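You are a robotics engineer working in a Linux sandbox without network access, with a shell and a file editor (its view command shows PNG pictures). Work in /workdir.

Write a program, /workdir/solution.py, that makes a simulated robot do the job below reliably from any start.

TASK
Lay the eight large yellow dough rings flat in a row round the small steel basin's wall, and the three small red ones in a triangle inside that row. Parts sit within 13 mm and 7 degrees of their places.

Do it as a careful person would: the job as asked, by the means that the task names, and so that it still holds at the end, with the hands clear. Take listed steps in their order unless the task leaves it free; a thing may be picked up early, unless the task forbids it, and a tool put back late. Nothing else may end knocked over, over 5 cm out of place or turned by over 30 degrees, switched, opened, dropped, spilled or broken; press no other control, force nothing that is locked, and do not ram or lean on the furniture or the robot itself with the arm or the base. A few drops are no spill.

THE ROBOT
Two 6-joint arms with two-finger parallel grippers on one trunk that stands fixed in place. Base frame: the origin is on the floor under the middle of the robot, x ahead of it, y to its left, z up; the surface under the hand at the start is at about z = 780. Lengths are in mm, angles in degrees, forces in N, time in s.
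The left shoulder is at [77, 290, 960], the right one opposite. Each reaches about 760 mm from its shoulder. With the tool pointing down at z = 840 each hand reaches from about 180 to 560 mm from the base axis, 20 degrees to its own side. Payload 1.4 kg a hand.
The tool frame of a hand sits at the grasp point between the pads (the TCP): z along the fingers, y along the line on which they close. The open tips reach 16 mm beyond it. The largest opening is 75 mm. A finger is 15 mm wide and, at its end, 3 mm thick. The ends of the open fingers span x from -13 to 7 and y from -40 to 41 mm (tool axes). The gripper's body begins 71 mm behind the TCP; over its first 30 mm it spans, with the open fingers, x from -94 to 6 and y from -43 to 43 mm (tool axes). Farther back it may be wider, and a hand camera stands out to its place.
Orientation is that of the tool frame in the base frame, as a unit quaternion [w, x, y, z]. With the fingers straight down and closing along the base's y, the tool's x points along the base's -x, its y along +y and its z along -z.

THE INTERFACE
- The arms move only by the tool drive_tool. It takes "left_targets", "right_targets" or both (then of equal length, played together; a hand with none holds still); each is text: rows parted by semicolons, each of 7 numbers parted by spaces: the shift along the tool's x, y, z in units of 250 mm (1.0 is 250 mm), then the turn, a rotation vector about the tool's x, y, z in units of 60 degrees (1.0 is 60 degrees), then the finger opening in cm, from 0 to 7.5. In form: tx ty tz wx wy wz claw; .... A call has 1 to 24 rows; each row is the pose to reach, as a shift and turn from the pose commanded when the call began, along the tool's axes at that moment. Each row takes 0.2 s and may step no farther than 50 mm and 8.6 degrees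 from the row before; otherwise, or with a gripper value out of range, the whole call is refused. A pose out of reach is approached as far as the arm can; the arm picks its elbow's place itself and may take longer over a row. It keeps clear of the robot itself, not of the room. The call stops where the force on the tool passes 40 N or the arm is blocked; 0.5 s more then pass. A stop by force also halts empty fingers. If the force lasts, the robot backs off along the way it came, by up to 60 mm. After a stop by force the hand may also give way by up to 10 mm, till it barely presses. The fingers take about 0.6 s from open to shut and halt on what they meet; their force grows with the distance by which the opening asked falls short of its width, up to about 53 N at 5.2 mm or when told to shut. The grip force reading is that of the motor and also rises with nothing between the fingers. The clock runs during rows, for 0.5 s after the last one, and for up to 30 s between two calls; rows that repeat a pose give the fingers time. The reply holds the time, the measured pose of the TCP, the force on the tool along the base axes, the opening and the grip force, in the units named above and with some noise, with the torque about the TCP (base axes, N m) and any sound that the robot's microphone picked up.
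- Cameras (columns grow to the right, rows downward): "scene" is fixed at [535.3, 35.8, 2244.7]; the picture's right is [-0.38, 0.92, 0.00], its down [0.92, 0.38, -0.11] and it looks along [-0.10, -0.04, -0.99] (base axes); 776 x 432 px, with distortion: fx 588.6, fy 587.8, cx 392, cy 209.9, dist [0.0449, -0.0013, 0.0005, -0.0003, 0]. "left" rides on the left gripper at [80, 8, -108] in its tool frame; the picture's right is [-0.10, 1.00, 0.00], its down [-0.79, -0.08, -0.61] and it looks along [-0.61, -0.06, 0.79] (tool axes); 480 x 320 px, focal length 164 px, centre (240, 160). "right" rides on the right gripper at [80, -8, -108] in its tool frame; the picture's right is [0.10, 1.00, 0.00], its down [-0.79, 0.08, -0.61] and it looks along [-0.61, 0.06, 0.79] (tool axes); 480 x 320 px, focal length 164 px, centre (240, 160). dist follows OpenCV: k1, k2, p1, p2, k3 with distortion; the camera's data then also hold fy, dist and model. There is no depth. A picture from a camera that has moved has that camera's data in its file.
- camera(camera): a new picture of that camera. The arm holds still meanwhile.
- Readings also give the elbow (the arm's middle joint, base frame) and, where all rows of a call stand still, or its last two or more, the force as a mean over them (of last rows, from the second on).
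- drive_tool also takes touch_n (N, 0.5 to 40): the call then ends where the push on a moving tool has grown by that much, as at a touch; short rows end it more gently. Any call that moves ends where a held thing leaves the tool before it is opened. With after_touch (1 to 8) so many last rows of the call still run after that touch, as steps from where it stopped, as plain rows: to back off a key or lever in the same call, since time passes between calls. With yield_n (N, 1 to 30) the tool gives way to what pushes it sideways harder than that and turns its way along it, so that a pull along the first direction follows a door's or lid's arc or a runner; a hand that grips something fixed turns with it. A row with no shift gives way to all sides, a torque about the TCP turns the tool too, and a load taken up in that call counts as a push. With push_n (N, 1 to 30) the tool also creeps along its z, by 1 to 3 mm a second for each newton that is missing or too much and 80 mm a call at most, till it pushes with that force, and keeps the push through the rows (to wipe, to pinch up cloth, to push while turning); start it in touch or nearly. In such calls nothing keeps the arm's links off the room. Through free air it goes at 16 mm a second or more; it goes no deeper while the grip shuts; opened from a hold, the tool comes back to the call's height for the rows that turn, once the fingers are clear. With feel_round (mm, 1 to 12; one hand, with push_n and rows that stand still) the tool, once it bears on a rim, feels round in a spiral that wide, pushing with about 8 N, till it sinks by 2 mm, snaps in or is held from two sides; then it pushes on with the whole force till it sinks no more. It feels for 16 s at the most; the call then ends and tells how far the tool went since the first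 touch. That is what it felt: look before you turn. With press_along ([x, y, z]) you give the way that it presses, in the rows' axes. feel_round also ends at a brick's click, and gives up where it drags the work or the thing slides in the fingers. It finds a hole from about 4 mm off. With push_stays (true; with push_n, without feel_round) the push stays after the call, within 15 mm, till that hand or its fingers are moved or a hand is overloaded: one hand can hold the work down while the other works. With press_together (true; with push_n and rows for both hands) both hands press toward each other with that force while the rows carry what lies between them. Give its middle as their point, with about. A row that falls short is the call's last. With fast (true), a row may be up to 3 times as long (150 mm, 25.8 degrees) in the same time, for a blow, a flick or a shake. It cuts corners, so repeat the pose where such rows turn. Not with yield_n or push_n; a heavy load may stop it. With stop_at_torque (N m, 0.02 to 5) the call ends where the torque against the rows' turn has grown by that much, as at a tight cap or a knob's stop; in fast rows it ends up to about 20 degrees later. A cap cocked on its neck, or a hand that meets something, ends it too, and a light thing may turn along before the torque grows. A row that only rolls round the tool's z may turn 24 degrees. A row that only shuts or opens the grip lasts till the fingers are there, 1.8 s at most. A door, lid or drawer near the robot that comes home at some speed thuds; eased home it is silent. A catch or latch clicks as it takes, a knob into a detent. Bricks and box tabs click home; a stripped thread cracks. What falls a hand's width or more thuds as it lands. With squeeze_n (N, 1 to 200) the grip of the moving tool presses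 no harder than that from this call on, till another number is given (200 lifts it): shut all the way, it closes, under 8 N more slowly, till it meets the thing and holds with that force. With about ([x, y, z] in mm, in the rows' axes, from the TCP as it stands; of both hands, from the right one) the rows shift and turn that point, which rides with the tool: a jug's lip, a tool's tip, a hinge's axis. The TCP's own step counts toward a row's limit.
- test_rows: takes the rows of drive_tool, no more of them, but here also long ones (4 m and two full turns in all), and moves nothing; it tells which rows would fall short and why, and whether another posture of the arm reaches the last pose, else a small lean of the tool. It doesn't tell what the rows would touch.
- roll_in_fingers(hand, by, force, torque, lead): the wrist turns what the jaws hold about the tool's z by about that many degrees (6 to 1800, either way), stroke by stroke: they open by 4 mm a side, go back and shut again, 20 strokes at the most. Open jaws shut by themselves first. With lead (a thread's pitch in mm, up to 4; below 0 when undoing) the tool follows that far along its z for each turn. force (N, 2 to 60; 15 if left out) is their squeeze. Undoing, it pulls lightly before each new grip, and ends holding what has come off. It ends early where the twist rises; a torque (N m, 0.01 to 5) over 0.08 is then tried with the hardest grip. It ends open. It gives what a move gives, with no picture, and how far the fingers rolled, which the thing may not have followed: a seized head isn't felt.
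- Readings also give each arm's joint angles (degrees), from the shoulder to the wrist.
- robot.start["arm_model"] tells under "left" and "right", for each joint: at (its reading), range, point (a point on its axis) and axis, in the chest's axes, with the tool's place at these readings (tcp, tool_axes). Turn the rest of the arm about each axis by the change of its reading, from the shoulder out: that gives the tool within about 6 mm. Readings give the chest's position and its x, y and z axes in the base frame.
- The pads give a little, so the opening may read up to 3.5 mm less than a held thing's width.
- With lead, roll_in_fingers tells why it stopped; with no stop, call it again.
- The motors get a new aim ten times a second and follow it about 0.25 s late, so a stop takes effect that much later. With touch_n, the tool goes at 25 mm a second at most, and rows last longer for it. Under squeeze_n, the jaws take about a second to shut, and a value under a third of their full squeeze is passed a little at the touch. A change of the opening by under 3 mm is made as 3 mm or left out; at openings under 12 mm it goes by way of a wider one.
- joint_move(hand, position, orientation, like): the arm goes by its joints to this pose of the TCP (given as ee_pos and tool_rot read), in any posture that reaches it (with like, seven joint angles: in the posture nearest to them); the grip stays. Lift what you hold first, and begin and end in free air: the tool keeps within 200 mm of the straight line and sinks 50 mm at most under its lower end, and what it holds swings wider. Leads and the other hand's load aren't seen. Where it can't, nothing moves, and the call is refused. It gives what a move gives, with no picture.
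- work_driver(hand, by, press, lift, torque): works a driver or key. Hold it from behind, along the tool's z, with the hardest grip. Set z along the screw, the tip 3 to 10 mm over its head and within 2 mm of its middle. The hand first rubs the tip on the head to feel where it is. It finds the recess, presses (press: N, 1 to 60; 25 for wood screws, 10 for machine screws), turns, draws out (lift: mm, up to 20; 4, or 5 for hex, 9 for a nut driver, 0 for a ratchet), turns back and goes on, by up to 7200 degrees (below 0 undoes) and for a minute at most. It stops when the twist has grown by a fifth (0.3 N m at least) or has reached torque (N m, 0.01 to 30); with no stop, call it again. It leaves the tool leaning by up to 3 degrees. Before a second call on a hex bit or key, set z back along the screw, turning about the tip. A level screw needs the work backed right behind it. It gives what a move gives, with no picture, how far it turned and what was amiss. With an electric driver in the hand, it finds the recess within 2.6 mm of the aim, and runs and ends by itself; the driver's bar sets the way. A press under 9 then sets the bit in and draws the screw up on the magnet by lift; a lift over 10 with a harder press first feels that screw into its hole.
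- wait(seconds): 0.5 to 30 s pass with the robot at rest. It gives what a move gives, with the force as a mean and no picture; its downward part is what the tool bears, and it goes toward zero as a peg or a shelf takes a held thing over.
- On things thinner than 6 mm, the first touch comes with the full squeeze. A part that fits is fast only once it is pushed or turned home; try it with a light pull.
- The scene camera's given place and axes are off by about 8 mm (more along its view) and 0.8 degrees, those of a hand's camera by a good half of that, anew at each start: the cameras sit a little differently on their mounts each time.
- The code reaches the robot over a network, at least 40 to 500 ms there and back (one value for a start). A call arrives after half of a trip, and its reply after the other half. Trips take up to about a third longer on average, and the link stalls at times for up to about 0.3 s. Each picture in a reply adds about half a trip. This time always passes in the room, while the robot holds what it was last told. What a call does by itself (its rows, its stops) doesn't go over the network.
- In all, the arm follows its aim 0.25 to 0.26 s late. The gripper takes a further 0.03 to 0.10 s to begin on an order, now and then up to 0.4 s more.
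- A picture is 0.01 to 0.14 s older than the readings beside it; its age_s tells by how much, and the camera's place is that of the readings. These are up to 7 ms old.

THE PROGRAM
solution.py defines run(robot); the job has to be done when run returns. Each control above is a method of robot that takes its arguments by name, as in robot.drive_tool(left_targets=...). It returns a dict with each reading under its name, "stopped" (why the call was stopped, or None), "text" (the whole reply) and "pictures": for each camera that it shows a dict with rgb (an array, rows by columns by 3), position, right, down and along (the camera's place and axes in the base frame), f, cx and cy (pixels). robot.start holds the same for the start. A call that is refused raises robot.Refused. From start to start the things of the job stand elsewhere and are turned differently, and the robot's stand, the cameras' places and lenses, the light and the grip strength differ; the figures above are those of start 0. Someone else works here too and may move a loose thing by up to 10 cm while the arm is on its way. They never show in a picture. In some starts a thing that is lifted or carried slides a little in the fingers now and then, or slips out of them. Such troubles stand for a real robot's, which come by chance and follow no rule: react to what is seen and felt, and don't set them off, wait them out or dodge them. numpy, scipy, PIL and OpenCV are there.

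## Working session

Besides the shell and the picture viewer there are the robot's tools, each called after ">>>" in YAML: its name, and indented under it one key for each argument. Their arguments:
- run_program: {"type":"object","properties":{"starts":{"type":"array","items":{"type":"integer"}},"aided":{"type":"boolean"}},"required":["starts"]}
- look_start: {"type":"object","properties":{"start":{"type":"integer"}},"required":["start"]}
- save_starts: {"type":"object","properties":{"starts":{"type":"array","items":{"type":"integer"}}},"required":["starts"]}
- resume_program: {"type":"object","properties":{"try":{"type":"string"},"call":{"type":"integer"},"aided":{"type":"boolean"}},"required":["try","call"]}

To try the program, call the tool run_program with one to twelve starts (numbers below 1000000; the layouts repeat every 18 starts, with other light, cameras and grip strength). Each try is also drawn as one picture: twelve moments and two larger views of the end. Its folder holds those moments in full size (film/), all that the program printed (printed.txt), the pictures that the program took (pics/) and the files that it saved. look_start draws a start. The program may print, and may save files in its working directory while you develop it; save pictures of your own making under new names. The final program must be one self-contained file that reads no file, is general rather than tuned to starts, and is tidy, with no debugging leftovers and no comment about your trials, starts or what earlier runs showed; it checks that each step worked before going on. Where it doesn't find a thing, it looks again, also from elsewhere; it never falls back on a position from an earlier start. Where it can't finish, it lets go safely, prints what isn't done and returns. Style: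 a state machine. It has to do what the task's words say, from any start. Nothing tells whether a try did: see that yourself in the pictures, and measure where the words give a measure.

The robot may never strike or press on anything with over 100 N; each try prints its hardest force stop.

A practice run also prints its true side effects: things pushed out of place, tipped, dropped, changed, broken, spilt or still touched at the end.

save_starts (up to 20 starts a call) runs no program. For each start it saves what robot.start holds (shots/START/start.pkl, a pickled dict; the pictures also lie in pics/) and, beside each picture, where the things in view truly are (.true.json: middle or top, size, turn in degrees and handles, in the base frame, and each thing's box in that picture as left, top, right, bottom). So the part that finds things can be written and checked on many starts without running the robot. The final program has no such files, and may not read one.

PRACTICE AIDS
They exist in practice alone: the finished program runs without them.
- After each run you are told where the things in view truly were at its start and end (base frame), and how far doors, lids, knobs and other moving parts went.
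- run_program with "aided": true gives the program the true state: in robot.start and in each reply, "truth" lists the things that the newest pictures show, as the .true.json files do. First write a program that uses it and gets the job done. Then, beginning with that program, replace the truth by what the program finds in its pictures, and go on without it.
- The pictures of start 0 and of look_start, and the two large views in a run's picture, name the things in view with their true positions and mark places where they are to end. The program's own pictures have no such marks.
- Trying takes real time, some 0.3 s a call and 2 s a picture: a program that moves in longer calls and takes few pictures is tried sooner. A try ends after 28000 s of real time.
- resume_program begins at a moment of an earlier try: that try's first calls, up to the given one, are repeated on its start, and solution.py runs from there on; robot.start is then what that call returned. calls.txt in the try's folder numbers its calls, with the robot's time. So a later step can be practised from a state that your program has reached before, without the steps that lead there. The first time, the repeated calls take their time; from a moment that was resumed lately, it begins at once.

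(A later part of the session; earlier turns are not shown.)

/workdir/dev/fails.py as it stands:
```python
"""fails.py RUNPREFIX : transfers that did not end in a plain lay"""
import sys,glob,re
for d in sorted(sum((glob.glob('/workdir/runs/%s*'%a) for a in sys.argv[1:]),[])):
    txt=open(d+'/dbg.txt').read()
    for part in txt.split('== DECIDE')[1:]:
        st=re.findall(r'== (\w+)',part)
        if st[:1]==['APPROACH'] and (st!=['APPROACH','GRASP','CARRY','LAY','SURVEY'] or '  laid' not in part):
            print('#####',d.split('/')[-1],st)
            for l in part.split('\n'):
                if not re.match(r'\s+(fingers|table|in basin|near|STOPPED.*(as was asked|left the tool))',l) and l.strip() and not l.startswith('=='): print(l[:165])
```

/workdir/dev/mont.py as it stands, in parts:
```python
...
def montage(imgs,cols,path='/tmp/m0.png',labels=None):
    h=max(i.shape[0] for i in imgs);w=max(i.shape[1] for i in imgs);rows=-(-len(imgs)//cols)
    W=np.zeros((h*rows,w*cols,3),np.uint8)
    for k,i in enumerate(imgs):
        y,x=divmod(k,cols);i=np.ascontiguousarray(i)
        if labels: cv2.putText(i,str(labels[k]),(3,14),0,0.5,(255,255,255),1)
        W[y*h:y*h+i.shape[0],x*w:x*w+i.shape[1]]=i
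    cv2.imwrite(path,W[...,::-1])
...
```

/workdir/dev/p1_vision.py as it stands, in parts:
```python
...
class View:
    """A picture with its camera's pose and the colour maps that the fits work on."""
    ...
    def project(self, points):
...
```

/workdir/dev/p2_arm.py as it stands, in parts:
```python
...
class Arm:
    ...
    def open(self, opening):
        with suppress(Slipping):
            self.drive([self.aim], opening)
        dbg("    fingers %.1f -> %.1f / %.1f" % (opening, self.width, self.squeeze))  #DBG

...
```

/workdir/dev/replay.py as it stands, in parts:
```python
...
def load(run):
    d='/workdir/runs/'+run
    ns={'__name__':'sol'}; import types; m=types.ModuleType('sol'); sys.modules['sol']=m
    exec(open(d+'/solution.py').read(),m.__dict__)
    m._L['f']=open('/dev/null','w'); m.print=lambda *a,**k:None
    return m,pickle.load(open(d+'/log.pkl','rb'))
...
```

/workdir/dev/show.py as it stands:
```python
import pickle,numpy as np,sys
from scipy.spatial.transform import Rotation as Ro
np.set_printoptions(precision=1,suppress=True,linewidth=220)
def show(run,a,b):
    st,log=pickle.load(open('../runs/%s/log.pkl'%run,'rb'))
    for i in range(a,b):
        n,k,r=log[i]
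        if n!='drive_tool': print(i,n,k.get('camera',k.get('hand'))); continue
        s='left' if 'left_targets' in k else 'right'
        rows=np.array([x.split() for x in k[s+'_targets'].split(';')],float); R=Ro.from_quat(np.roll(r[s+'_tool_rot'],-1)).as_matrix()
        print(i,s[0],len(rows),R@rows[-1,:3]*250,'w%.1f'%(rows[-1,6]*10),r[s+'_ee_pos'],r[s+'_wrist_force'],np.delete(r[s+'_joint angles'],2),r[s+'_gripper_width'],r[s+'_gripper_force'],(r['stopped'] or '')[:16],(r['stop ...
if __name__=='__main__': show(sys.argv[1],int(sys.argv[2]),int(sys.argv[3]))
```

```bash
cd /workdir/dev; python fails.py 047_start251 | head -90; grep -n "LAYERR\|  laid" ../runs/047_start251/dbg.txt | head -12
```

```text
##### 047_start251 ['APPROACH', 'GRASP', 'CARRY', 'RECOVER', 'CARRY', 'LAY', 'SURVEY']
 t=232 call=123
  transfer right yellow [349.3 145.2 797. ] tilt 0 -> [395.2 -86.5 789. ]  cost 2.8 slant -20 wrist [-16.5  -0.6   6.3] tries 0
  hover d [-0.5  2.9  2.1] tilt 0 dir -63 q 0.88 guess tilt 0 dir 0 true d [-0.  1.  0.] tilt 0
  low 26 miss [ 0.1 -1.  -0.2] d [-0.8 -2.2  0.4] tilt 1 dir -180 q 0.83 guess tilt 0 dir 0 true d [-0.  1.  0.] tilt 0
  low 13 miss [ 1.7 -0.1  3.5] d [ 0.  -0.2  0.7] tilt 1 dir -160 q 0.80 guess tilt 0 dir 0 true d [-0.  1.  0.] tilt 0
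    stop at 1.3
  down [ 1.9  0.5 -2. ] True bend 20
  held [-1.  -0.  12.9] [-20.   0.] -> d [-0.8 -0.4 -0.6] [ 2.8 -0. ] q 0.92 sq 1.3 w 50.1 exp tilt 7 true d [-35.5  -1.4 -25.1] tilt 3
  drop wrist [-7.7  9.3 47.8] closing vs radial -63 back vs inward 153 ring tilt 5 clear wall 8.8 rings 9.8
  STOPPED drive_tool stopped in row 13 (right hand): the arm was blocked (hand on something outside); the comma
  drop wrist [-20.3   7.5  24.1] closing vs radial 75 back vs inward 165 ring tilt 5 clear wall 128.3 rings 46.3
  held [-1.  -0.  12.9] [-20.   0.] -> d [-2.  -0.7 -0.2] [15.9  2.1] q 0.87 sq 1.1 w 49.8 exp tilt 6 true d [-2.8 -0.8  3.4] tilt 23
  rim None None
  target [0. 0. 0.] gap 32.1
  low 26 miss [5.1 3.6 5.5]
  held [-1.  -0.  12.9] [-20.   0.] -> d [-2.  -0.7  0.2] [16.5  2.8] q 0.90 sq 1.1 w 49.8 exp tilt 5 true d [-3.3 -1.6  2.5] tilt 22
  rim None None
  target [0. 0. 0.] gap 32.1
  low 13 miss [2.9 1.3 0.5]
  held [-1.  -0.  12.9] [-20.   0.] -> d [-1.4 -0.6 -1.8] [15.8  0.5] q 0.87 sq 1.5 w 49.8 exp tilt 3 true d [-3.4 -1.2  1.9] tilt 20
  rim None None
  target [0. 0. 0.] gap 32.1
  laid [10.2  7.8  9.7] True bend 26
  LAYERR yellow board [-14.3  -6.    6.7] tilt 0 basin moved 27.4
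##### 047_start251 ['APPROACH', 'SURVEY']
 t=315 call=164
  transfer right yellow [ 418.3 -140.6  789. ] tilt 0 -> [ 337.5 -241.9  789. ]  cost 3.3 slant -20 wrist [-16.   -6.3  -9.6] tries 1
  hover NONE guess tilt 0 dir 0 true d [ -2.1 -29.4   0. ] tilt 0
right seen 2 rim [ 335.7 -166.3  811.9] pairs 3 tips [2, 2] mount [-6.1 -4.   4.1] offsets [-0.3  0.5 -1.5 -2.3 -1.   5.4] [-39.3   4.4  -2.5]
  hover NONE guess tilt 0 dir 0 true d [ -2.1 -29.4   0. ] tilt 0
##### 047_start251 ['APPROACH', 'GRASP', 'CARRY', 'SURVEY']
 t=386 call=203
  transfer right yellow [210.3 142.8 793.1] tilt 22 -> [ 394.9 -116.6  789. ]  cost 4.9 slant 30 wrist [ -1.5   9.9 -68.8] tries 0
  hover d [ 0.5 -4.3  1.6] tilt 31 dir -169 q 0.85 guess tilt 22 dir -178 true d [2.  0.6 1.9] tilt 25
  transfer right yellow [210.3 142.8 796.2] tilt 31 -> [ 394.9 -116.6  789. ]  cost 6.0 slant 35 wrist [ -2.    7.5 -57. ] tries 1
  hover d [ 1.3  0.1 -1.1] tilt 32 dir -165 q 0.84 guess tilt 31 dir -169 true d [ 2.   0.6 -1.2] tilt 25
  low 26 miss [ 1.7 -1.3  0.8] d [-0.2  0.6 -2.1] tilt 32 dir -165 q 0.84 guess tilt 32 dir -165 true d [ 2.   0.6 -1.6] tilt 25
  low 13 miss [ 0.4 -0.4  0.9] d [ 0.9 -0.3 -0.7] tilt 31 dir -165 q 0.81 guess tilt 32 dir -165 true d [ 2.   0.6 -1.6] tilt 25
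    stop at 6.9
    stop at 6.5
  down [ 1.9  0.3 -6.4] True bend 51
  held [-1.   0.1  9.5] [35.6 -2.6] -> d [-0.5 -0.1  3.4] [-14.4  11.3] q 0.81 sq 1.0 w 50.4 exp tilt 33 true d [-0.2  3.2  5.6] tilt 24
INJECT drop part 0.20 [267.7  95.6 869.6] r 273
  drop wrist [  -3.2   18.  -103.7] closing vs radial -49 back vs inward 41 ring tilt 7 clear wall 4.5 rings 4.5
  held [-1.   0.1  9.5] [35.6 -2.6] -> NONE sq 0.1 w 50.4 exp tilt 16 true d [-67.8  27.1  41.8] tilt 0
##### 047_start251 ['APPROACH', 'GRASP', 'SURVEY']
 t=659 call=343
  transfer right yellow [ 396.6 -115.2  789. ] tilt 0 -> [294.3 -68.1 789. ]  cost 0.9 slant -15 wrist [-7.2  9.9 51.3] tries 1
  hover d [23.4 -6.1 -1.8] tilt 1 dir -124 q 0.77 guess tilt 0 dir 0 true d [ 25.1 -10.2   0. ] tilt 0
  low 26 miss [ 0.9 -0.2  1.3] d [ 0.8 -0.9 -1.9] tilt 1 dir -3 q 0.59 guess tilt 0 dir 0 true d [ 25.1 -10.2   0. ] tilt 0
  low 13 miss [ 0.4  3.  -1.4] d [ 0.3  1.2 -2.1] tilt 1 dir 24 q 0.62 guess tilt 0 dir 0 true d [ 25.1 -10.2   0. ] tilt 0
    stop at 12.5
    stop at 8.8
    stop at 8.3
  down [ 1.3  4.2 -9. ] True bend 72
68:  laid [-0.6 -1.5  1.3] True bend 67
71:  LAYERR yellow basin [-0.6 -2.6  0.1] tilt 0 basin moved 0.1
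105:  laid [-4.3 -4.8  3.5] True bend 76
108:  LAYERR yellow basin [ 4.3  5.  -0.4] tilt 0 basin moved 1.2
144:  laid [10.2  7.8  9.7] True bend 26
147:  LAYERR yellow board [-14.3  -6.    6.7] tilt 0 basin moved 27.4
197:  laid [-0.  -2.  -3.1] False bend 46
200:  LAYERR yellow basin [ 2.3 -1.6 -0.8] tilt 0 basin moved 1.0
267:  laid [-0.5  0.1 -0.3] True bend 76
270:  LAYERR yellow basin [-2.1 -0.7  0.6] tilt 0 basin moved 1.9
305:  laid [-1.8 -0.7  0.1] True bend 32
308:  LAYERR yellow basin [ 2.5 -2.  -0.9] tilt 0 basin moved 0.7
```

```bash
cd /workdir/dev; python show.py 047_start251 123 146; sed -n 1,30p ../runs/047_start251/dbg.txt | cut -c1-200; grep -n "  table" ../runs/047_start251/dbg.txt | cut -c1-150 | head -8
```

```text
123 r 1 [0. 0. 0.] w69.4 [126.6, -553.5, 1006.5] [-0.1, 1.7, -1.1] [-74.9   7.1  90.9  81.4  90.9   0.8] 69.4 0.1   []
124 r 24 [-440.2  -57.5    8.7] w69.4 [269.8, -133.1, 1003.9] [-0.5, -0.6, -2.1] [38.7 10.  88.4 82.7 89.9 -1.6] 69.4 0.2   []
125 r 21 [ 59.9 299.1 -89.7] w69.4 [381.7, 116.9, 859.3] [-2.2, -2.0, 1.4] [53.1 61.6 38.4 64.4 90.8 -6.2] 69.4 0.0   []
126 camera right
127 r 7 [-11.1  13.1 -31.7] w69.4 [379.9, 124.7, 833.1] [1.1, -0.2, 1.6] [53.8 63.4 40.9 59.8 90.9 -6. ] 69.4 0.0   []
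128 camera right
129 r 6 [ -1.6  -2.2 -12.4] w69.4 [378.3, 122.9, 816.5] [0.2, -1.9, 0.5] [53.8 65.  41.3 59.1 90.9 -6. ] 69.4 0.1   []
130 camera right
131 r 3 [-0.5 -0.2 -3.8] w69.4 [377.3, 121.8, 809.3] [-1.8, -3.6, 0.7] [53.8 66.1 40.8 59.4 90.9 -6. ] 69.4 0.1   []
132 r 8 [  0.1  -0.1 -12.7] w69.4 [377.5, 122.0, 809.3] [-2.5, -2.9, -0.7] [53.8 66.2 40.6 59.5 90.9 -6.1] 69.4 0.1 stopped in row 5  the force on the tool ch []
133 r 1 [0. 0. 0.] w55.9 [377.5, 122.2, 809.4] [-0.6, -2.2, -0.9] [53.8 66.3 40.4 59.6 90.9 -6. ] 55.4 0.0   []
134 r 1 [0. 0. 0.] w53.3 [377.5, 122.3, 809.4] [-1.1, -3.7, -0.1] [53.9 66.3 40.3 59.6 90.9 -6. ] 52.6 0.5   []
135 r 1 [0. 0. 0.] w50.5 [377.5, 122.4, 809.7] [-1.7, -3.4, -0.8] [53.9 66.4 40.3 59.6 90.9 -6. ] 50.1 1.5   []
136 r 7 [-1.5 -2.  39.9] w50.1 [373.6, 118.3, 840.5] [1.1, 1.3, -0.1] [53.9 73.1 19.7 76.3 91.  -6. ] 50.1 1.3   []
137 camera right
138 r 13 [ 116.3 -199.5   16.4] w50.1 [412.7, -109.0, 861.8] [-3.1, -1.5, -1.1] [ 29.5  30.7  91.5  49.1  81.7 -46.6] 49.8 1.0 stopped in row 1 : the arm was blocked (ha ['stops so far: 1']
139 r 4 [0. 0. 0.] w50.1 [414.3, -108.2, 863.1] [-2.6, -1.2, -0.5] [ 29.5  30.7  91.3  49.   81.7 -46.6] 49.8 1.2   ['stops so far: 1']
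140 r 15 [-32.8 232.   21.5] w50.1 [392.1, 128.3, 862.9] [-3.4, -5.9, -1.7] [ 51.9  56.4  48.3  54.1  82.9 -24.4] 49.8 1.1   ['stops so far: 1']
141 camera right
142 r 7 [ -4.4   3.5 -29.1] w50.1 [391.0, 128.3, 840.5] [0.8, 1.0, 1.7] [ 52.   58.   50.1  51.7  82.7 -24.3] 49.8 1.1   ['stops so far: 1']
143 camera right
144 r 6 [ -0.5  -0.1 -12.5] w50.1 [388.7, 126.0, 823.4] [-2.1, -1.4, 0.4] [ 52.   60.2  49.5  51.9  82.7 -24.3] 49.8 1.5   ['stops so far: 1']
145 camera right
== SURVEY t=0 call=0
INJECT blind [266.7 344.7 797. ]
  scene scale 1.0142 turn -0.54
  table [ 340.9 -139. ] 10 placed 0 phase {'yellow': 0, 'red': 0} basin err [ 0.5 -0.2] TRUE 
   in basin 
== CALIBRATE t=9 call=5
    fingers 12.0 -> 12.0 / 0.1
left seen 1 rim [ 344.1 -150.3  812.1] pairs 2 tips [0, 1] mount [-2.7  1.5 -2. ] offsets [ 0.6  0.4  0.7 -2.4  2.5 -5.1] [-15.5  10.6  -1.5]
    fingers 75.0 -> 75.0 / 0.0
    fingers 12.0 -> 11.8 / 0.0
left seen 6 rim None pairs 6 tips [0, 2] mount [-2.4  1.4 -1.8] offsets [-0.1  1.4 -1.1 -1.5  3.1 -4.5] [-27.4  13.4  -1.3]
    fingers 75.0 -> 75.0 / 0.0
    fingers 12.0 -> 12.6 / 0.0
left seen 9 rim None pairs 6 tips [1, 3] mount [-5.6  2.7  2.5] offsets [ 0.4 -0.1 -0.  -0.7  2.9 -4.2] [-22.   11.4   0.3]
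    fingers 75.0 -> 74.5 / 0.0
    fingers 12.0 -> 12.3 / 0.1
left seen 7 rim [ 339.9 -139.4  818.2] pairs 6 tips [2, 4] mount [-5.5  2.4  1.6] offsets [ 0.2 -0.1  1.4 -2.3  2.8 -4. ] [-21.7  11.9   4. ]
    fingers 75.0 -> 75.0 / 0.0
    fingers 12.0 -> 12.0 / 0.1
left seen 3 rim [ 340.9 -133.6  817.7] pairs 4 tips [2, 5] mount [-5.4  2.4  1.3] offsets [ 0.8  0.3  1.2 -2.2  3.6 -3.7] [-22.   11.2   4.4]
    fingers 75.0 -> 75.0 / 0.2
    fingers 12.0 -> 11.8 / 0.0
left seen 3 rim [ 337.5 -136.9  818.4] pairs 4 tips [3, 6] mount [-5.4  2.3  0.5] offsets [ 0.7  0.5  1.1 -2.1  3.5 -3.7] [-21.3  10.6   4.4]
    fingers 12.0 -> 12.3 / 0.1
right seen 4 rim [ 357.5 -159.   805.8] pairs 4 tips [1, 1] mount [-6.2 -3.7  3.7] offsets [-0.5 -1.3 -0.3 -1.4 -1.3  4.7] [-32.2   7.6  -0.5]
    fingers 75.0 -> 75.0 / 0.0
    fingers 12.0 -> 12.6 / 0.1
right seen 4 rim None pairs 4 tips [2, 2] mount [-6.1 -4.   4.1] offsets [ 0.8 -0.3 -1.2 -1.6 -0.6  6. ] [-35.6   0.9  -0.3]
    fingers 75.0 -> 75.0 / 0.1
right seen 3 rim None pairs 2 tips [2, 2] mount [-6.1 -4.   4.1] offsets [ 0.3  0.1 -1.1 -2.2 -0.9  5.5] [-37.3   1.   -0.6]
4:  table [ 340.9 -139. ] 10 placed 0 phase {'yellow': 0, 'red': 0} basin err [ 0.5 -0.2] TRUE 
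35:  table [ 340.9 -139. ] 10 placed 0 phase {'yellow': 0, 'red': 0} basin err [ 0.5 -0.2] TRUE 
72:  table [ 341.  -138.9] 10 placed 1 phase {'yellow': 0, 'red': 0} basin err [ 0.6 -0.1] TRUE r75.0/a-2/z789.0/t0
109:  table [ 342.1 -139.5] 10 placed 2 phase {'yellow': 0, 'red': 0} basin err [0.7 0.3] TRUE r76.0/a0/z789.0/t0 r75.2/a-49/z789.0/t0
148:  table [ 340.  -166.9] 11 placed 2 phase {'yellow': -2, 'red': 0} basin err [0.8 0.3] TRUE r76.0/a-2/z789.0/t0 r74.7/a-51/z789.0/t0
154:  table [ 340.  -166.9] 11 placed 2 phase {'yellow': -2, 'red': 0} basin err [0.8 0.3] TRUE r76.0/a-2/z789.0/t0 r74.7/a-51/z789.0/t0
164:  table [ 340.  -166.9] 10 placed 2 phase {'yellow': -2, 'red': 0} basin err [0.8 0.3] TRUE r76.0/a-2/z789.0/t0 r74.7/a-51/z789.0/t0
201:  table [ 340.1 -167.9] 10 placed 3 phase {'yellow': -2, 'red': 0} basin err [1.  0.3] TRUE r76.2/a-94/z789.0/t0 r76.0/a-1/z789.0/t0 r73.9/a-50/z7
```

```bash
cd /workdir/dev; grep -n "INJECT\|== SEARCH\|== INSPECT\|inspect\|  transfer\|in basin" ../runs/047_start262/dbg.txt | cut -c1-190 | sed -n 12,90p; grep "  search" ../runs/047_start262/dbg.txt | awk '{print}' | grep -v near | awk '$NF>0.62' | head -30
```

```text
150:  inspect yellow n 3 tilt 0.3 single [1.7 1.  2. ] q [7.8 7.6 8.1] gaps [-0.4  6.3] true tilt 0.0
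153:   in basin r73.1/a-3 r69.9/a-46
155:  transfer right yellow [425.8 148.7 797. ] tilt 0 -> [553.5 -81.6 789. ]  cost 4.1 slant -25 wrist [-28.   -2.   -4.3] tries 0
191:   in basin r72.5/a46 r73.2/a-3 r70.0/a-47
193:  transfer left yellow [422.2 315.5 797. ] tilt 0 -> [428.  52. 797.] RELAY cost 6.2 slant 0 wrist [ -2.7   3.  -26.3] tries 0
231:   in basin r72.4/a46 r73.1/a-3 r70.0/a-47
233:  transfer right yellow [428.6  51.3 797. ] tilt 0 -> [ 500.5 -209.6  789. ]  cost 2.2 slant -5 wrist [-2.6  4.2 95.8] tries 1
271:   in basin r75.2/a-93 r72.5/a46 r73.1/a-3 r69.9/a-46
273:  transfer left yellow [511.9 147.  797. ] tilt 0 -> [500.4 -59.6 789. ]  cost 4.4 slant -15 wrist [   1.1  -12.4 -101.1] tries 0
290:INJECT drop part 0.84 [502.1 -41.5 860.7] r 93
311:   in basin r72.5/a46 r69.8/a-47 r73.0/a-3 r75.3/a-93 r75.1/a91
313:== INSPECT t=604 call=286
316:   in basin r72.5/a46 r69.8/a-47 r73.0/a-3 r75.3/a-93
318:  transfer left yellow [420.6 232.4 797. ] tilt 0 -> [500.6 -59.2 789. ]  cost 4.9 slant -15 wrist [-18.   -0.3  -5.1] tries 0
356:   in basin r72.5/a46 r73.0/a-3 r69.8/a-47 r75.3/a-93 r74.6/a95
358:  transfer left yellow [546.5 363.9 793.8] tilt 24 -> [428.  52. 797.] RELAY cost 10.1 slant 40 wrist [   1.5   25.  -105.1] tries 0
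362:  transfer left yellow [546.5 363.9 796.8] tilt 33 -> [428.  52. 797.]  cost 6.2 slant 35 wrist [   6.2   12.3 -110. ] tries 1
399:   in basin r72.5/a46 r69.8/a-47 r73.0/a-3 r75.3/a-93 r74.6/a95
401:  transfer right yellow [429.2  51.8 797. ] tilt 0 -> [ 447.6 -187.2  789. ]  cost 0.6 slant -10 wrist [-1.7  9.1 97.8] tries 1
439:   in basin r75.0/a-136 r72.5/a46 r75.2/a-93 r73.0/a-3 r69.8/a-47 r74.6/a95
441:== SEARCH t=819 call=390
447:   in basin r72.5/a46 r75.0/a-137 r75.2/a-93 r69.8/a-47 r73.0/a-3 r74.6/a95
449:  transfer left yellow [538.9 288.1 795.8] tilt 30 -> [447.6 -81.1 789. ]  cost 5.9 slant -35 wrist [-8.6  3.6 14.1] tries 0
484:   in basin r75.3/a-137 r75.0/a-94 r73.1/a-4 r72.4/a45 r75.7/a139 r70.3/a-48 r74.1/a94
486:  transfer left yellow [563.4 291.  795.8] tilt 30 -> [452.  52. 797.] RELAY cost 21.3 slant -40 wrist [-13.5   5.7  14.1] tries 0
493:   in basin r75.2/a-137 r75.0/a-94 r73.1/a-4 r72.4/a45 r75.7/a139 r70.3/a-47 r74.1/a94
495:  transfer right red [ 494.4 -331.   797. ] tilt 0 -> [ 525.5 -132.4  789. ]  cost 0.1 slant -5 wrist [-7.8  1.6 26.9] tries 0
533:   in basin r75.3/a-137 r75.0/a-94 r73.1/a-4 r75.8/a139 r72.4/a45 r70.3/a-48 r74.1/a94 r21.2/a1
535:  transfer right red [ 429.9 -410.3  797. ] tilt 0 -> [ 487.3 -154.5  789. ]  cost 0.0 slant 0 wrist [-3.6 -0.8 43.4] tries 0
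573:   in basin r75.3/a-137 r75.0/a-94 r73.1/a-4 r70.3/a-48 r72.4/a45 r75.8/a139 r74.1/a94 r21.3/a1 r26.1/a-120
576:INJECT slide
582:   in basin r72.4/a47 r73.0/a-2 r75.7/a141 r75.1/a-92 r75.3/a-134 r70.2/a-45 r74.1/a96 r21.2/a4 r26.0/a-117 r107.8/a-163
584:== INSPECT t=1067 call=504
585:  inspect yellow n 3 tilt 2.5 single [1.6 2.8 2.4] q [8.2 8.7 8.1] gaps [-0.7  3.3] true tilt 0.0
586:  inspect yellow n 3 tilt 1.2 single [2.5 0.3 5.2] q [8.  7.  7.4] gaps [-0.7  4.2] true tilt 0.0
589:   in basin r72.4/a47 r73.0/a-2 r75.1/a-91 r75.7/a141 r75.3/a-134 r70.2/a-45 r74.0/a97 r21.2/a4 r26.0/a-117 r107.8/a-163
591:  transfer right yellow [ 445.1 -183.9  789. ] tilt 0 -> [ 473.3 -155.1  789. ]  cost 6.8 slant -10 wrist [ -6.6 -10.4 -74.7] tries 2
599:   in basin r72.4/a47 r73.0/a-2 r75.1/a-92 r75.7/a141 r75.3/a-134 r70.2/a-45 r74.1/a97 r21.2/a4 r26.0/a-117
601:  transfer right red [ 496.9 -497.6  797. ] tilt 0 -> [ 535.5 -130.2  789. ]  cost 0.1 slant -5 wrist [-6.6  3.1 46.7] tries 0
639:   in basin r72.4/a47 r73.0/a-2 r75.1/a-92 r75.7/a142 r75.2/a-134 r70.2/a-45 r74.0/a97 r21.3/a4 r22.0/a118 r26.0/a-117
641:== INSPECT t=1182 call=552
642:  inspect red n 2 tilt 3.4 single [4.8 2.5] q [7.5 9. ] gaps [-1.   3.8] true tilt 0.0
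643:  inspect red n 3 tilt 1.6 single [4.2 2.3 1.8] q [7.2 8.4 8.7] gaps [-1.   5.1] true tilt 0.0
646:   in basin r72.4/a47 r75.4/a-134 r73.0/a-2 r75.1/a-92 r75.7/a142 r70.2/a-45 r74.1/a97 r21.3/a4 r21.9/a118 r26.0/a-117
648:== SEARCH t=1214 call=562
656:   in basin r72.4/a47 r73.0/a-2 r75.1/a-92 r75.7/a141 r75.2/a-134 r70.2/a-45 r74.1/a97 r22.0/a118 r21.3/a4 r26.0/a-117 r91.2/a-114
658:== INSPECT t=1248 call=576
659:  inspect yellow n 3 tilt 2.9 single [ 2.4 30.2  2.5] q [7.7 5.6 7.2] gaps [-17.9   1.2] true tilt 0.0
660:  inspect yellow n 2 tilt 0.6 single [0.9 2.7] q [7.8 6.7] gaps [-19.4   1.1] true tilt 0.0
663:   in basin r72.4/a47 r73.0/a-2 r75.1/a-92 r75.7/a142 r75.2/a-134 r70.2/a-45 r74.1/a97 r22.0/a118 r21.3/a4 r26.0/a-117 r91.2/a-114
665:  transfer right yellow [ 511.8 -235.9  798.9] tilt 27 -> [ 473.3 -155.1  789. ]  cost 8.8 slant -10 wrist [-18.7  20.2 -37.3] tries 0
673:   in basin r72.4/a47 r73.0/a-2 r75.1/a-92 r75.7/a141 r75.2/a-134 r70.2/a-45 r74.1/a97 r22.0/a118 r21.3/a4 r26.0/a-117 r91.2/a-114
676:  transfer right yellow [ 489.  -105.1  789. ] tilt 0 -> [ 493.2 -101.3  789. ]  cost 1.8 slant -5 wrist [ -7.2  -3.8 -40.4] tries 0
714:   in basin r72.4/a47 r75.6/a141 r73.0/a-2 r75.1/a-92 r75.2/a-134 r70.2/a-45 r74.4/a96 r21.3/a4 r22.0/a118 r26.0/a-117 r91.2/a-114
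717:  transfer right yellow [ 489.5 -104.7  789. ] tilt 0 -> [ 493.3 -101.3  789. ]  cost 1.7 slant -5 wrist [ -7.2  -3.8 -40.5] tries 1
755:   in basin r72.4/a47 r74.9/a141 r72.9/a-2 r75.1/a-92 r75.2/a-134 r70.2/a-45 r74.5/a95 r21.3/a4 r22.0/a118 r26.0/a-117 r91.2/a-114
758:  transfer right yellow [ 490.2 -105.   789. ] tilt 0 -> [ 493.3 -101.2  789. ]  cost 1.1 slant -10 wrist [-11.   -7.1 -41.3] tries 2
796:   in basin r72.5/a47 r75.1/a140 r73.0/a-2 r75.0/a-91 r75.2/a-134 r70.2/a-45 r75.0/a95 r21.9/a118 r21.3/a4 r26.0/a-117 r91.2/a-114
798:== SEARCH t=1462 call=679
807:   in basin r75.1/a140 r72.4/a47 r75.0/a-91 r73.0/a-2 r75.2/a-134 r70.2/a-45 r75.1/a95 r22.0/a118 r21.3/a4 r26.0/a-117 r86.3/a-122
809:  transfer right yellow [ 502.4 -225.4  797.7] tilt 24 -> [ 473.3 -155.1  789. ]  cost 11.3 slant -10 wrist [-18.7  16.2 -39.2] tries 0
815:   in basin r75.1/a140 r72.3/a47 r73.0/a-2 r75.1/a-91 r75.2/a-134 r70.2/a-45 r75.0/a95 r21.9/a118 r21.3/a4 r26.0/a-117 r86.3/a-122
823:   in basin r74.7/a-135 r74.5/a138 r72.6/a46 r70.8/a-46 r73.5/a-3 r75.0/a-92 r74.9/a93 r21.9/a1 r26.0/a-117 r21.5/a116 r30.6/a113
825:== INSPECT t=1552 call=712
826:  inspect yellow n 3 tilt 1.3 single [4.1 1.  6.2] q [7.2 6.7 7.9] gaps [-4.9  1.8] true tilt 0.0
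827:  inspect yellow n 3 tilt 2.0 single [1.9 2.  3.9] q [6.9 8.9 7.8] gaps [-0.6  3.5] true tilt 0.0
828:  inspect yellow n 3 tilt 2.3 single [3.4 2.  1.8] q [6.1 8.5 7.7] gaps [-0.6  2.8] true tilt 0.0
829:  inspect yellow n 2 tilt 3.6 single [6.2 8.6] q [7.5 6.3] gaps [-6.   1.4] true tilt 0.0
830:  inspect red n 3 tilt 1.3 single [27.2  3.4  1.2] q [6.8 8.7 8.9] gaps [-1.6 -0.8] true tilt 0.0
831:  inspect red n 3 tilt 1.3 single [1.9 2.9 1.2] q [8.3 8.6 9.2] gaps [-36.2  -0.8] true tilt 0.0
834:   in basin r74.5/a138 r72.6/a46 r70.8/a-46 r74.8/a-135 r73.5/a-3 r75.0/a-92 r74.8/a93 r21.9/a1 r21.6/a116 r26.0/a-117 r30.6/a113
836:  transfer right yellow [ 490.9 -103.8  789. ] tilt 0 -> [ 428.2 -134.7  789. ]  cost 5.9 slant -15 wrist [-2.9 14.4 89.9] tries 3
844:   in basin r74.5/a138 r72.6/a46 r74.8/a-135 r70.8/a-46 r73.5/a-3 r75.0/a-92 r74.8/a93 r21.9/a2 r26.0/a-117 r21.6/a116
  search yellow [538.9 288.1 797.5] q 0.98 
  search yellow [563.4 291.  785.6] q 0.98 
  search yellow [ 511.8 -235.9  789.4] q 0.74 
  search yellow [ 502.4 -225.4  789.7] q 0.75 
  search yellow [ 626.1 -132.1  788. ] q 0.74 
  search yellow [ 610.8 -172.6  789. ] q 0.70 
```

```bash
cd /workdir/dev; sed -n 286,356p ../runs/047_start262/dbg.txt | cut -c1-250
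```

```text
  held [-1.   0.  12.4] [-15.   0.] -> d [ 1.3  0.2 -2.3] [-1.8 -0.4] q 0.82 sq 1.2 w 49.4 exp tilt 1 true d [-1.1 -0.6 -0.8] tilt 1
== CARRY t=571 call=269
    fingers 55.4 -> 55.4 / 0.1
    fingers 49.4 -> 49.4 / 0.1
INJECT drop part 0.84 [502.1 -41.5 860.7] r 93
  drop wrist [-25.7  -8.8 -19.2] closing vs radial -66 back vs inward 24 ring tilt 10 clear wall 8.0 rings 10.4
  held [-1.   0.  12.4] [-15.   0.] -> NONE sq 0.0 w 49.4 exp tilt 9 true d [31.2  7.7 28. ] tilt 53
  rim [ 3.  -8.9  0.7] q 0.59
  near [-1.   1.3 -0.1] q0.8
  target [-0.5  0.5  0. ] gap 0.8
== LAY t=581 call=274
  low 26 miss [-2.7 -0.2 -3.1]
  held [-1.   0.  12.4] [-15.   0.] -> NONE sq 0.1 w 49.4 exp tilt 10 true d [20.   6.7 -0.2] tilt 53
  rim [-1.5  0.2 -0.7] q 0.47
  near [-0.8 -1.1  0.2] q0.6
  target [-0.5  0.5  0. ] gap 0.8
  low 13 miss [-0.7  0.7 -0.6]
  held [-1.   0.  12.4] [-15.   0.] -> d [ 6.4 -7.3 -2.5] [-42.1  -3.8] q 0.74 sq 0.0 w 49.4 exp tilt 10 true d [13.9 -2.6 -6.4] tilt 45
  rim [-0.4 -0.7 -0.2] q 0.43
  target [-0.5  0.5  0. ] gap 0.8
  laid [-1.1 -1.6 -0.9] False bend 24
    fingers 57.4 -> 57.2 / 0.0
== SURVEY t=597 call=283
  LAYERR yellow basin [  8.7  -3.4 -20.6] tilt 44 basin moved 0.4
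  table [ 500.6 -134.2] 10 placed 5 phase {'yellow': 0, 'red': 0} basin err [-0.  -1.3] TRUE r77.1/a-93/z789.0/t0 r72.8/a46/z789.0/t0 r74.2/a-4/z789.0/t0 r89.7/a97/z804.0/t44 r72.2/a-47/z789.0/t0
   in basin r72.5/a46 r69.8/a-47 r73.0/a-3 r75.3/a-93 r75.1/a91
== DECIDE t=604 call=286
== INSPECT t=604 call=286
== SURVEY t=627 call=293
  table [ 500.6 -134.2] 9 placed 4 phase {'yellow': 0, 'red': 0} basin err [ 0.  -1.3] TRUE r77.1/a-93/z789.0/t0 r72.8/a46/z789.0/t0 r74.2/a-4/z789.0/t0 r89.7/a97/z804.0/t44 r72.2/a-47/z789.0/t0
   in basin r72.5/a46 r69.8/a-47 r73.0/a-3 r75.3/a-93
== DECIDE t=635 call=296
  transfer left yellow [420.6 232.4 797. ] tilt 0 -> [500.6 -59.2 789. ]  cost 4.9 slant -15 wrist [-18.   -0.3  -5.1] tries 0
== APPROACH t=635 call=296
    fingers 69.4 -> 69.2 / 0.1
  hover d [-1.2  1.2 -1.4] tilt 1 dir -38 q 0.94 guess tilt 0 dir 0 true d [ 0.1 -0.1  0. ] tilt 0
== GRASP t=647 call=300
  low 26 miss [ 1.2 -0.3 -1. ] d [ 0.4 -0.1 -1.2] tilt 1 dir -31 q 0.86 guess tilt 0 dir 0 true d [ 0.1 -0.1  0. ] tilt 0
  low 13 miss [ 0.8  0.2 -1.5] d [ 0.3 -0.5 -1.1] tilt 1 dir -34 q 0.84 guess tilt 0 dir 0 true d [ 0.1 -0.1  0. ] tilt 0
  STOPPED drive_tool stopped in row 9 (left hand): the force on the tool changed by as much as was asked; the c
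    stop at 2.2
  down [-0.5  0.2 -2.1] True bend 61
    fingers 55.9 -> 56.2 / 0.0
    fingers 54.1 -> 53.3 / 0.0
    fingers 51.2 -> 50.4 / 1.2
  held [-1.   0.  12.4] [-15.   0.] -> d [ 1.8 -0.  -2.4] [-2.3  0.4] q 0.80 sq 0.6 w 50.4 exp tilt 0 true d [-1.   0.4 -0.2] tilt 0
== CARRY t=663 call=311
  drop wrist [-26.9  -6.  -13.1] closing vs radial -60 back vs inward 30 ring tilt 10 clear wall 7.1 rings 12.9
  held [-1.   0.  12.4] [-15.   0.] -> d [-0.3 -1.3  0. ] [ 0.8 -0.6] q 0.69 sq 1.1 w 50.4 exp tilt 10 true d [ 6.3  2.2 -2.7] tilt 9
  rim [ 0.1 -8.5 -0.9] q 0.60
  near [ 0.5 -1.1  0.3] q0.8
  target [-0.5  0.   0. ] gap 1.3
== LAY t=668 call=313
  low 26 miss [-3.1  1.  -2.8]
  held [-1.   0.  12.4] [-15.   0.] -> d [12.6  8.9 -3.2] [-44.1  -2.9] q 0.64 sq 1.2 w 50.4 exp tilt 9 true d [-1.7 -1.9  0.5] tilt 2
  rim [ 1.   1.2 -0.9] q 0.54
  target [-0.5  0.   0. ] gap 1.3
  low 13 miss [-2.5  0.7 -3.4]
  held [-1.   0.  12.4] [-15.   0.] -> NONE sq 1.2 w 50.4 exp tilt 9 true d [-0.4  0.2  0.5] tilt 2
  rim [-0.1 -0.6 -0.4] q 0.46
  target [-0.5  0.   0. ] gap 1.3
  STOPPED drive_tool stopped in row 3 (left hand): the force on the tool changed by as much as was asked; the c
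    stop at 8.0
  STOPPED drive_tool stopped in row 4 (left hand): the force on the tool changed by as much as was asked; the c
    stop at 7.9
  laid [-2.1  1.5  7.9] True bend 25
    fingers 57.4 -> 57.5 / 0.0
== SURVEY t=684 call=323
  LAYERR yellow basin [ -1.9  -2.3 -10.2] tilt 0 basin moved 0.0
  table [ 500.7 -134.2] 9 placed 5 phase {'yellow': 0, 'red': 0} basin err [ 0.  -1.3] TRUE r77.1/a-93/z789.0/t0 r76.1/a93/z799.0/t0 r72.8/a46/z789.0/t0 r74.2/a-4/z789.0/t0 r73.0/a99/z789.0/t0 r72.2/a-47/z789.0/t0
   in basin r72.5/a46 r73.0/a-3 r69.8/a-47 r75.3/a-93 r74.6/a95
```

```bash
cd /workdir/dev; cat mont.py | head -30; python - <<'E'
from rec import *
st,log=pickle.load(open('../runs/047_start262/log.pkl','rb'))
ims=[];lab=[]
for i in list(range(272,296)):
    n,k,r=log[i]
    if n=='camera':
        pic=r['pictures'][k['camera']]; v=View(pic); T=r['truth']; T=T.get('things',T) if isinstance(T,dict) else T
        x=[t for t in T if 'yellow dough' in t['name'] and 30<t.get('tilt',0) and t['centre'][1]<0]
        if not x: continue
        x=x[0]; b=x['box']; u,w=(b[0]+b[2])//2,(b[1]+b[3])//2; h=30 if k['camera']=='scene' else 60
        u,w=int(u),int(w)
        pad=lambda im: np.pad(im,((h,h),(h,h),(0,0)))[w:w+2*h,u:u+2*h]
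        ims.append(cv2.resize(pad(pic['rgb']),(300,300),interpolation=cv2.INTER_CUBIC)); lab.append('%d %s'%(i,k['camera']))
        print(i,x)
montage(ims,4,labels=lab)
E
```

```text
import sys,pickle,numpy as np,cv2
def montage(imgs,cols,path='/tmp/m0.png',labels=None):
    h=max(i.shape[0] for i in imgs);w=max(i.shape[1] for i in imgs);rows=-(-len(imgs)//cols)
    W=np.zeros((h*rows,w*cols,3),np.uint8)
    for k,i in enumerate(imgs):
        y,x=divmod(k,cols);i=np.ascontiguousarray(i)
        if labels: cv2.putText(i,str(labels[k]),(3,14),0,0.5,(255,255,255),1)
        W[y*h:y*h+i.shape[0],x*w:x*w+i.shape[1]]=i
    cv2.imwrite(path,W[...,::-1])
def crop(im,x0,y0,x1,y1,s): return cv2.resize(im[y0:y1,x0:x1],None,fx=s,fy=s,interpolation=cv2.INTER_CUBIC)Traceback (most recent call last):
  File "<stdin>", line 10, in <module>
KeyError: 'box'
```

View /tmp/m0.png

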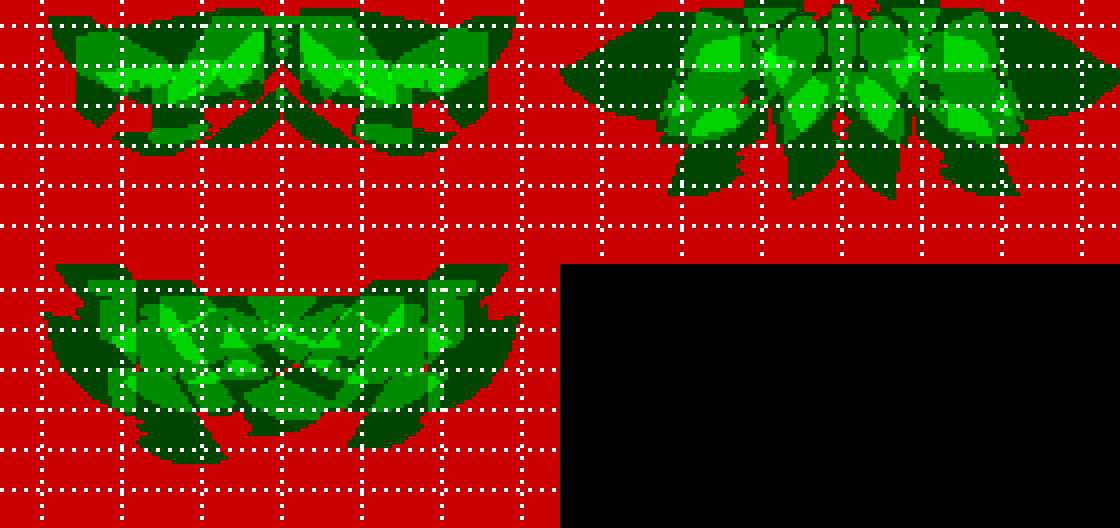

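```bash
cd /workdir/dev; python - <<'E'
from rec import *
st,log=pickle.load(open('../runs/047_start262/log.pkl','rb'))
ims=[];lab=[]
for i in list(range(272,296)):
    n,k,r=log[i]
    if n=='camera':
        pic=r['pictures'][k['camera']]; v=View(pic); T=r['truth']; T=T.get('things',T) if isinstance(T,dict) else T
        x=[t for t in T if 'yellow dough' in t['name'] and 30<t.get('tilt',0) and t['centre'][1]<0]
        if not x: continue
        x=x[0]; u,w=v.project(np.array(x['centre'])); h=40 if k['camera']=='scene' else 70
        u,w=int(u),int(w)
        pad=lambda im: np.pad(im,((h,h),(h,h),(0,0)))[w:w+2*h,u:u+2*h]
        ims.append(cv2.resize(pad(pic['rgb']),(300,300),interpolation=cv2.INTER_CUBIC)); lab.append('%d %s'%(i,k['camera']))
print(x)
montage(ims,4,labels=lab)
E
```

```text
{'name': 'large yellow dough ring', 'centre': [491.0, -60.0, 804.0], 'size': [54.0, 54.0, 10.0], 'yaw': 58.0, 'tilt': 44, 'foot_top_z': [776.0, 833.0]}
```

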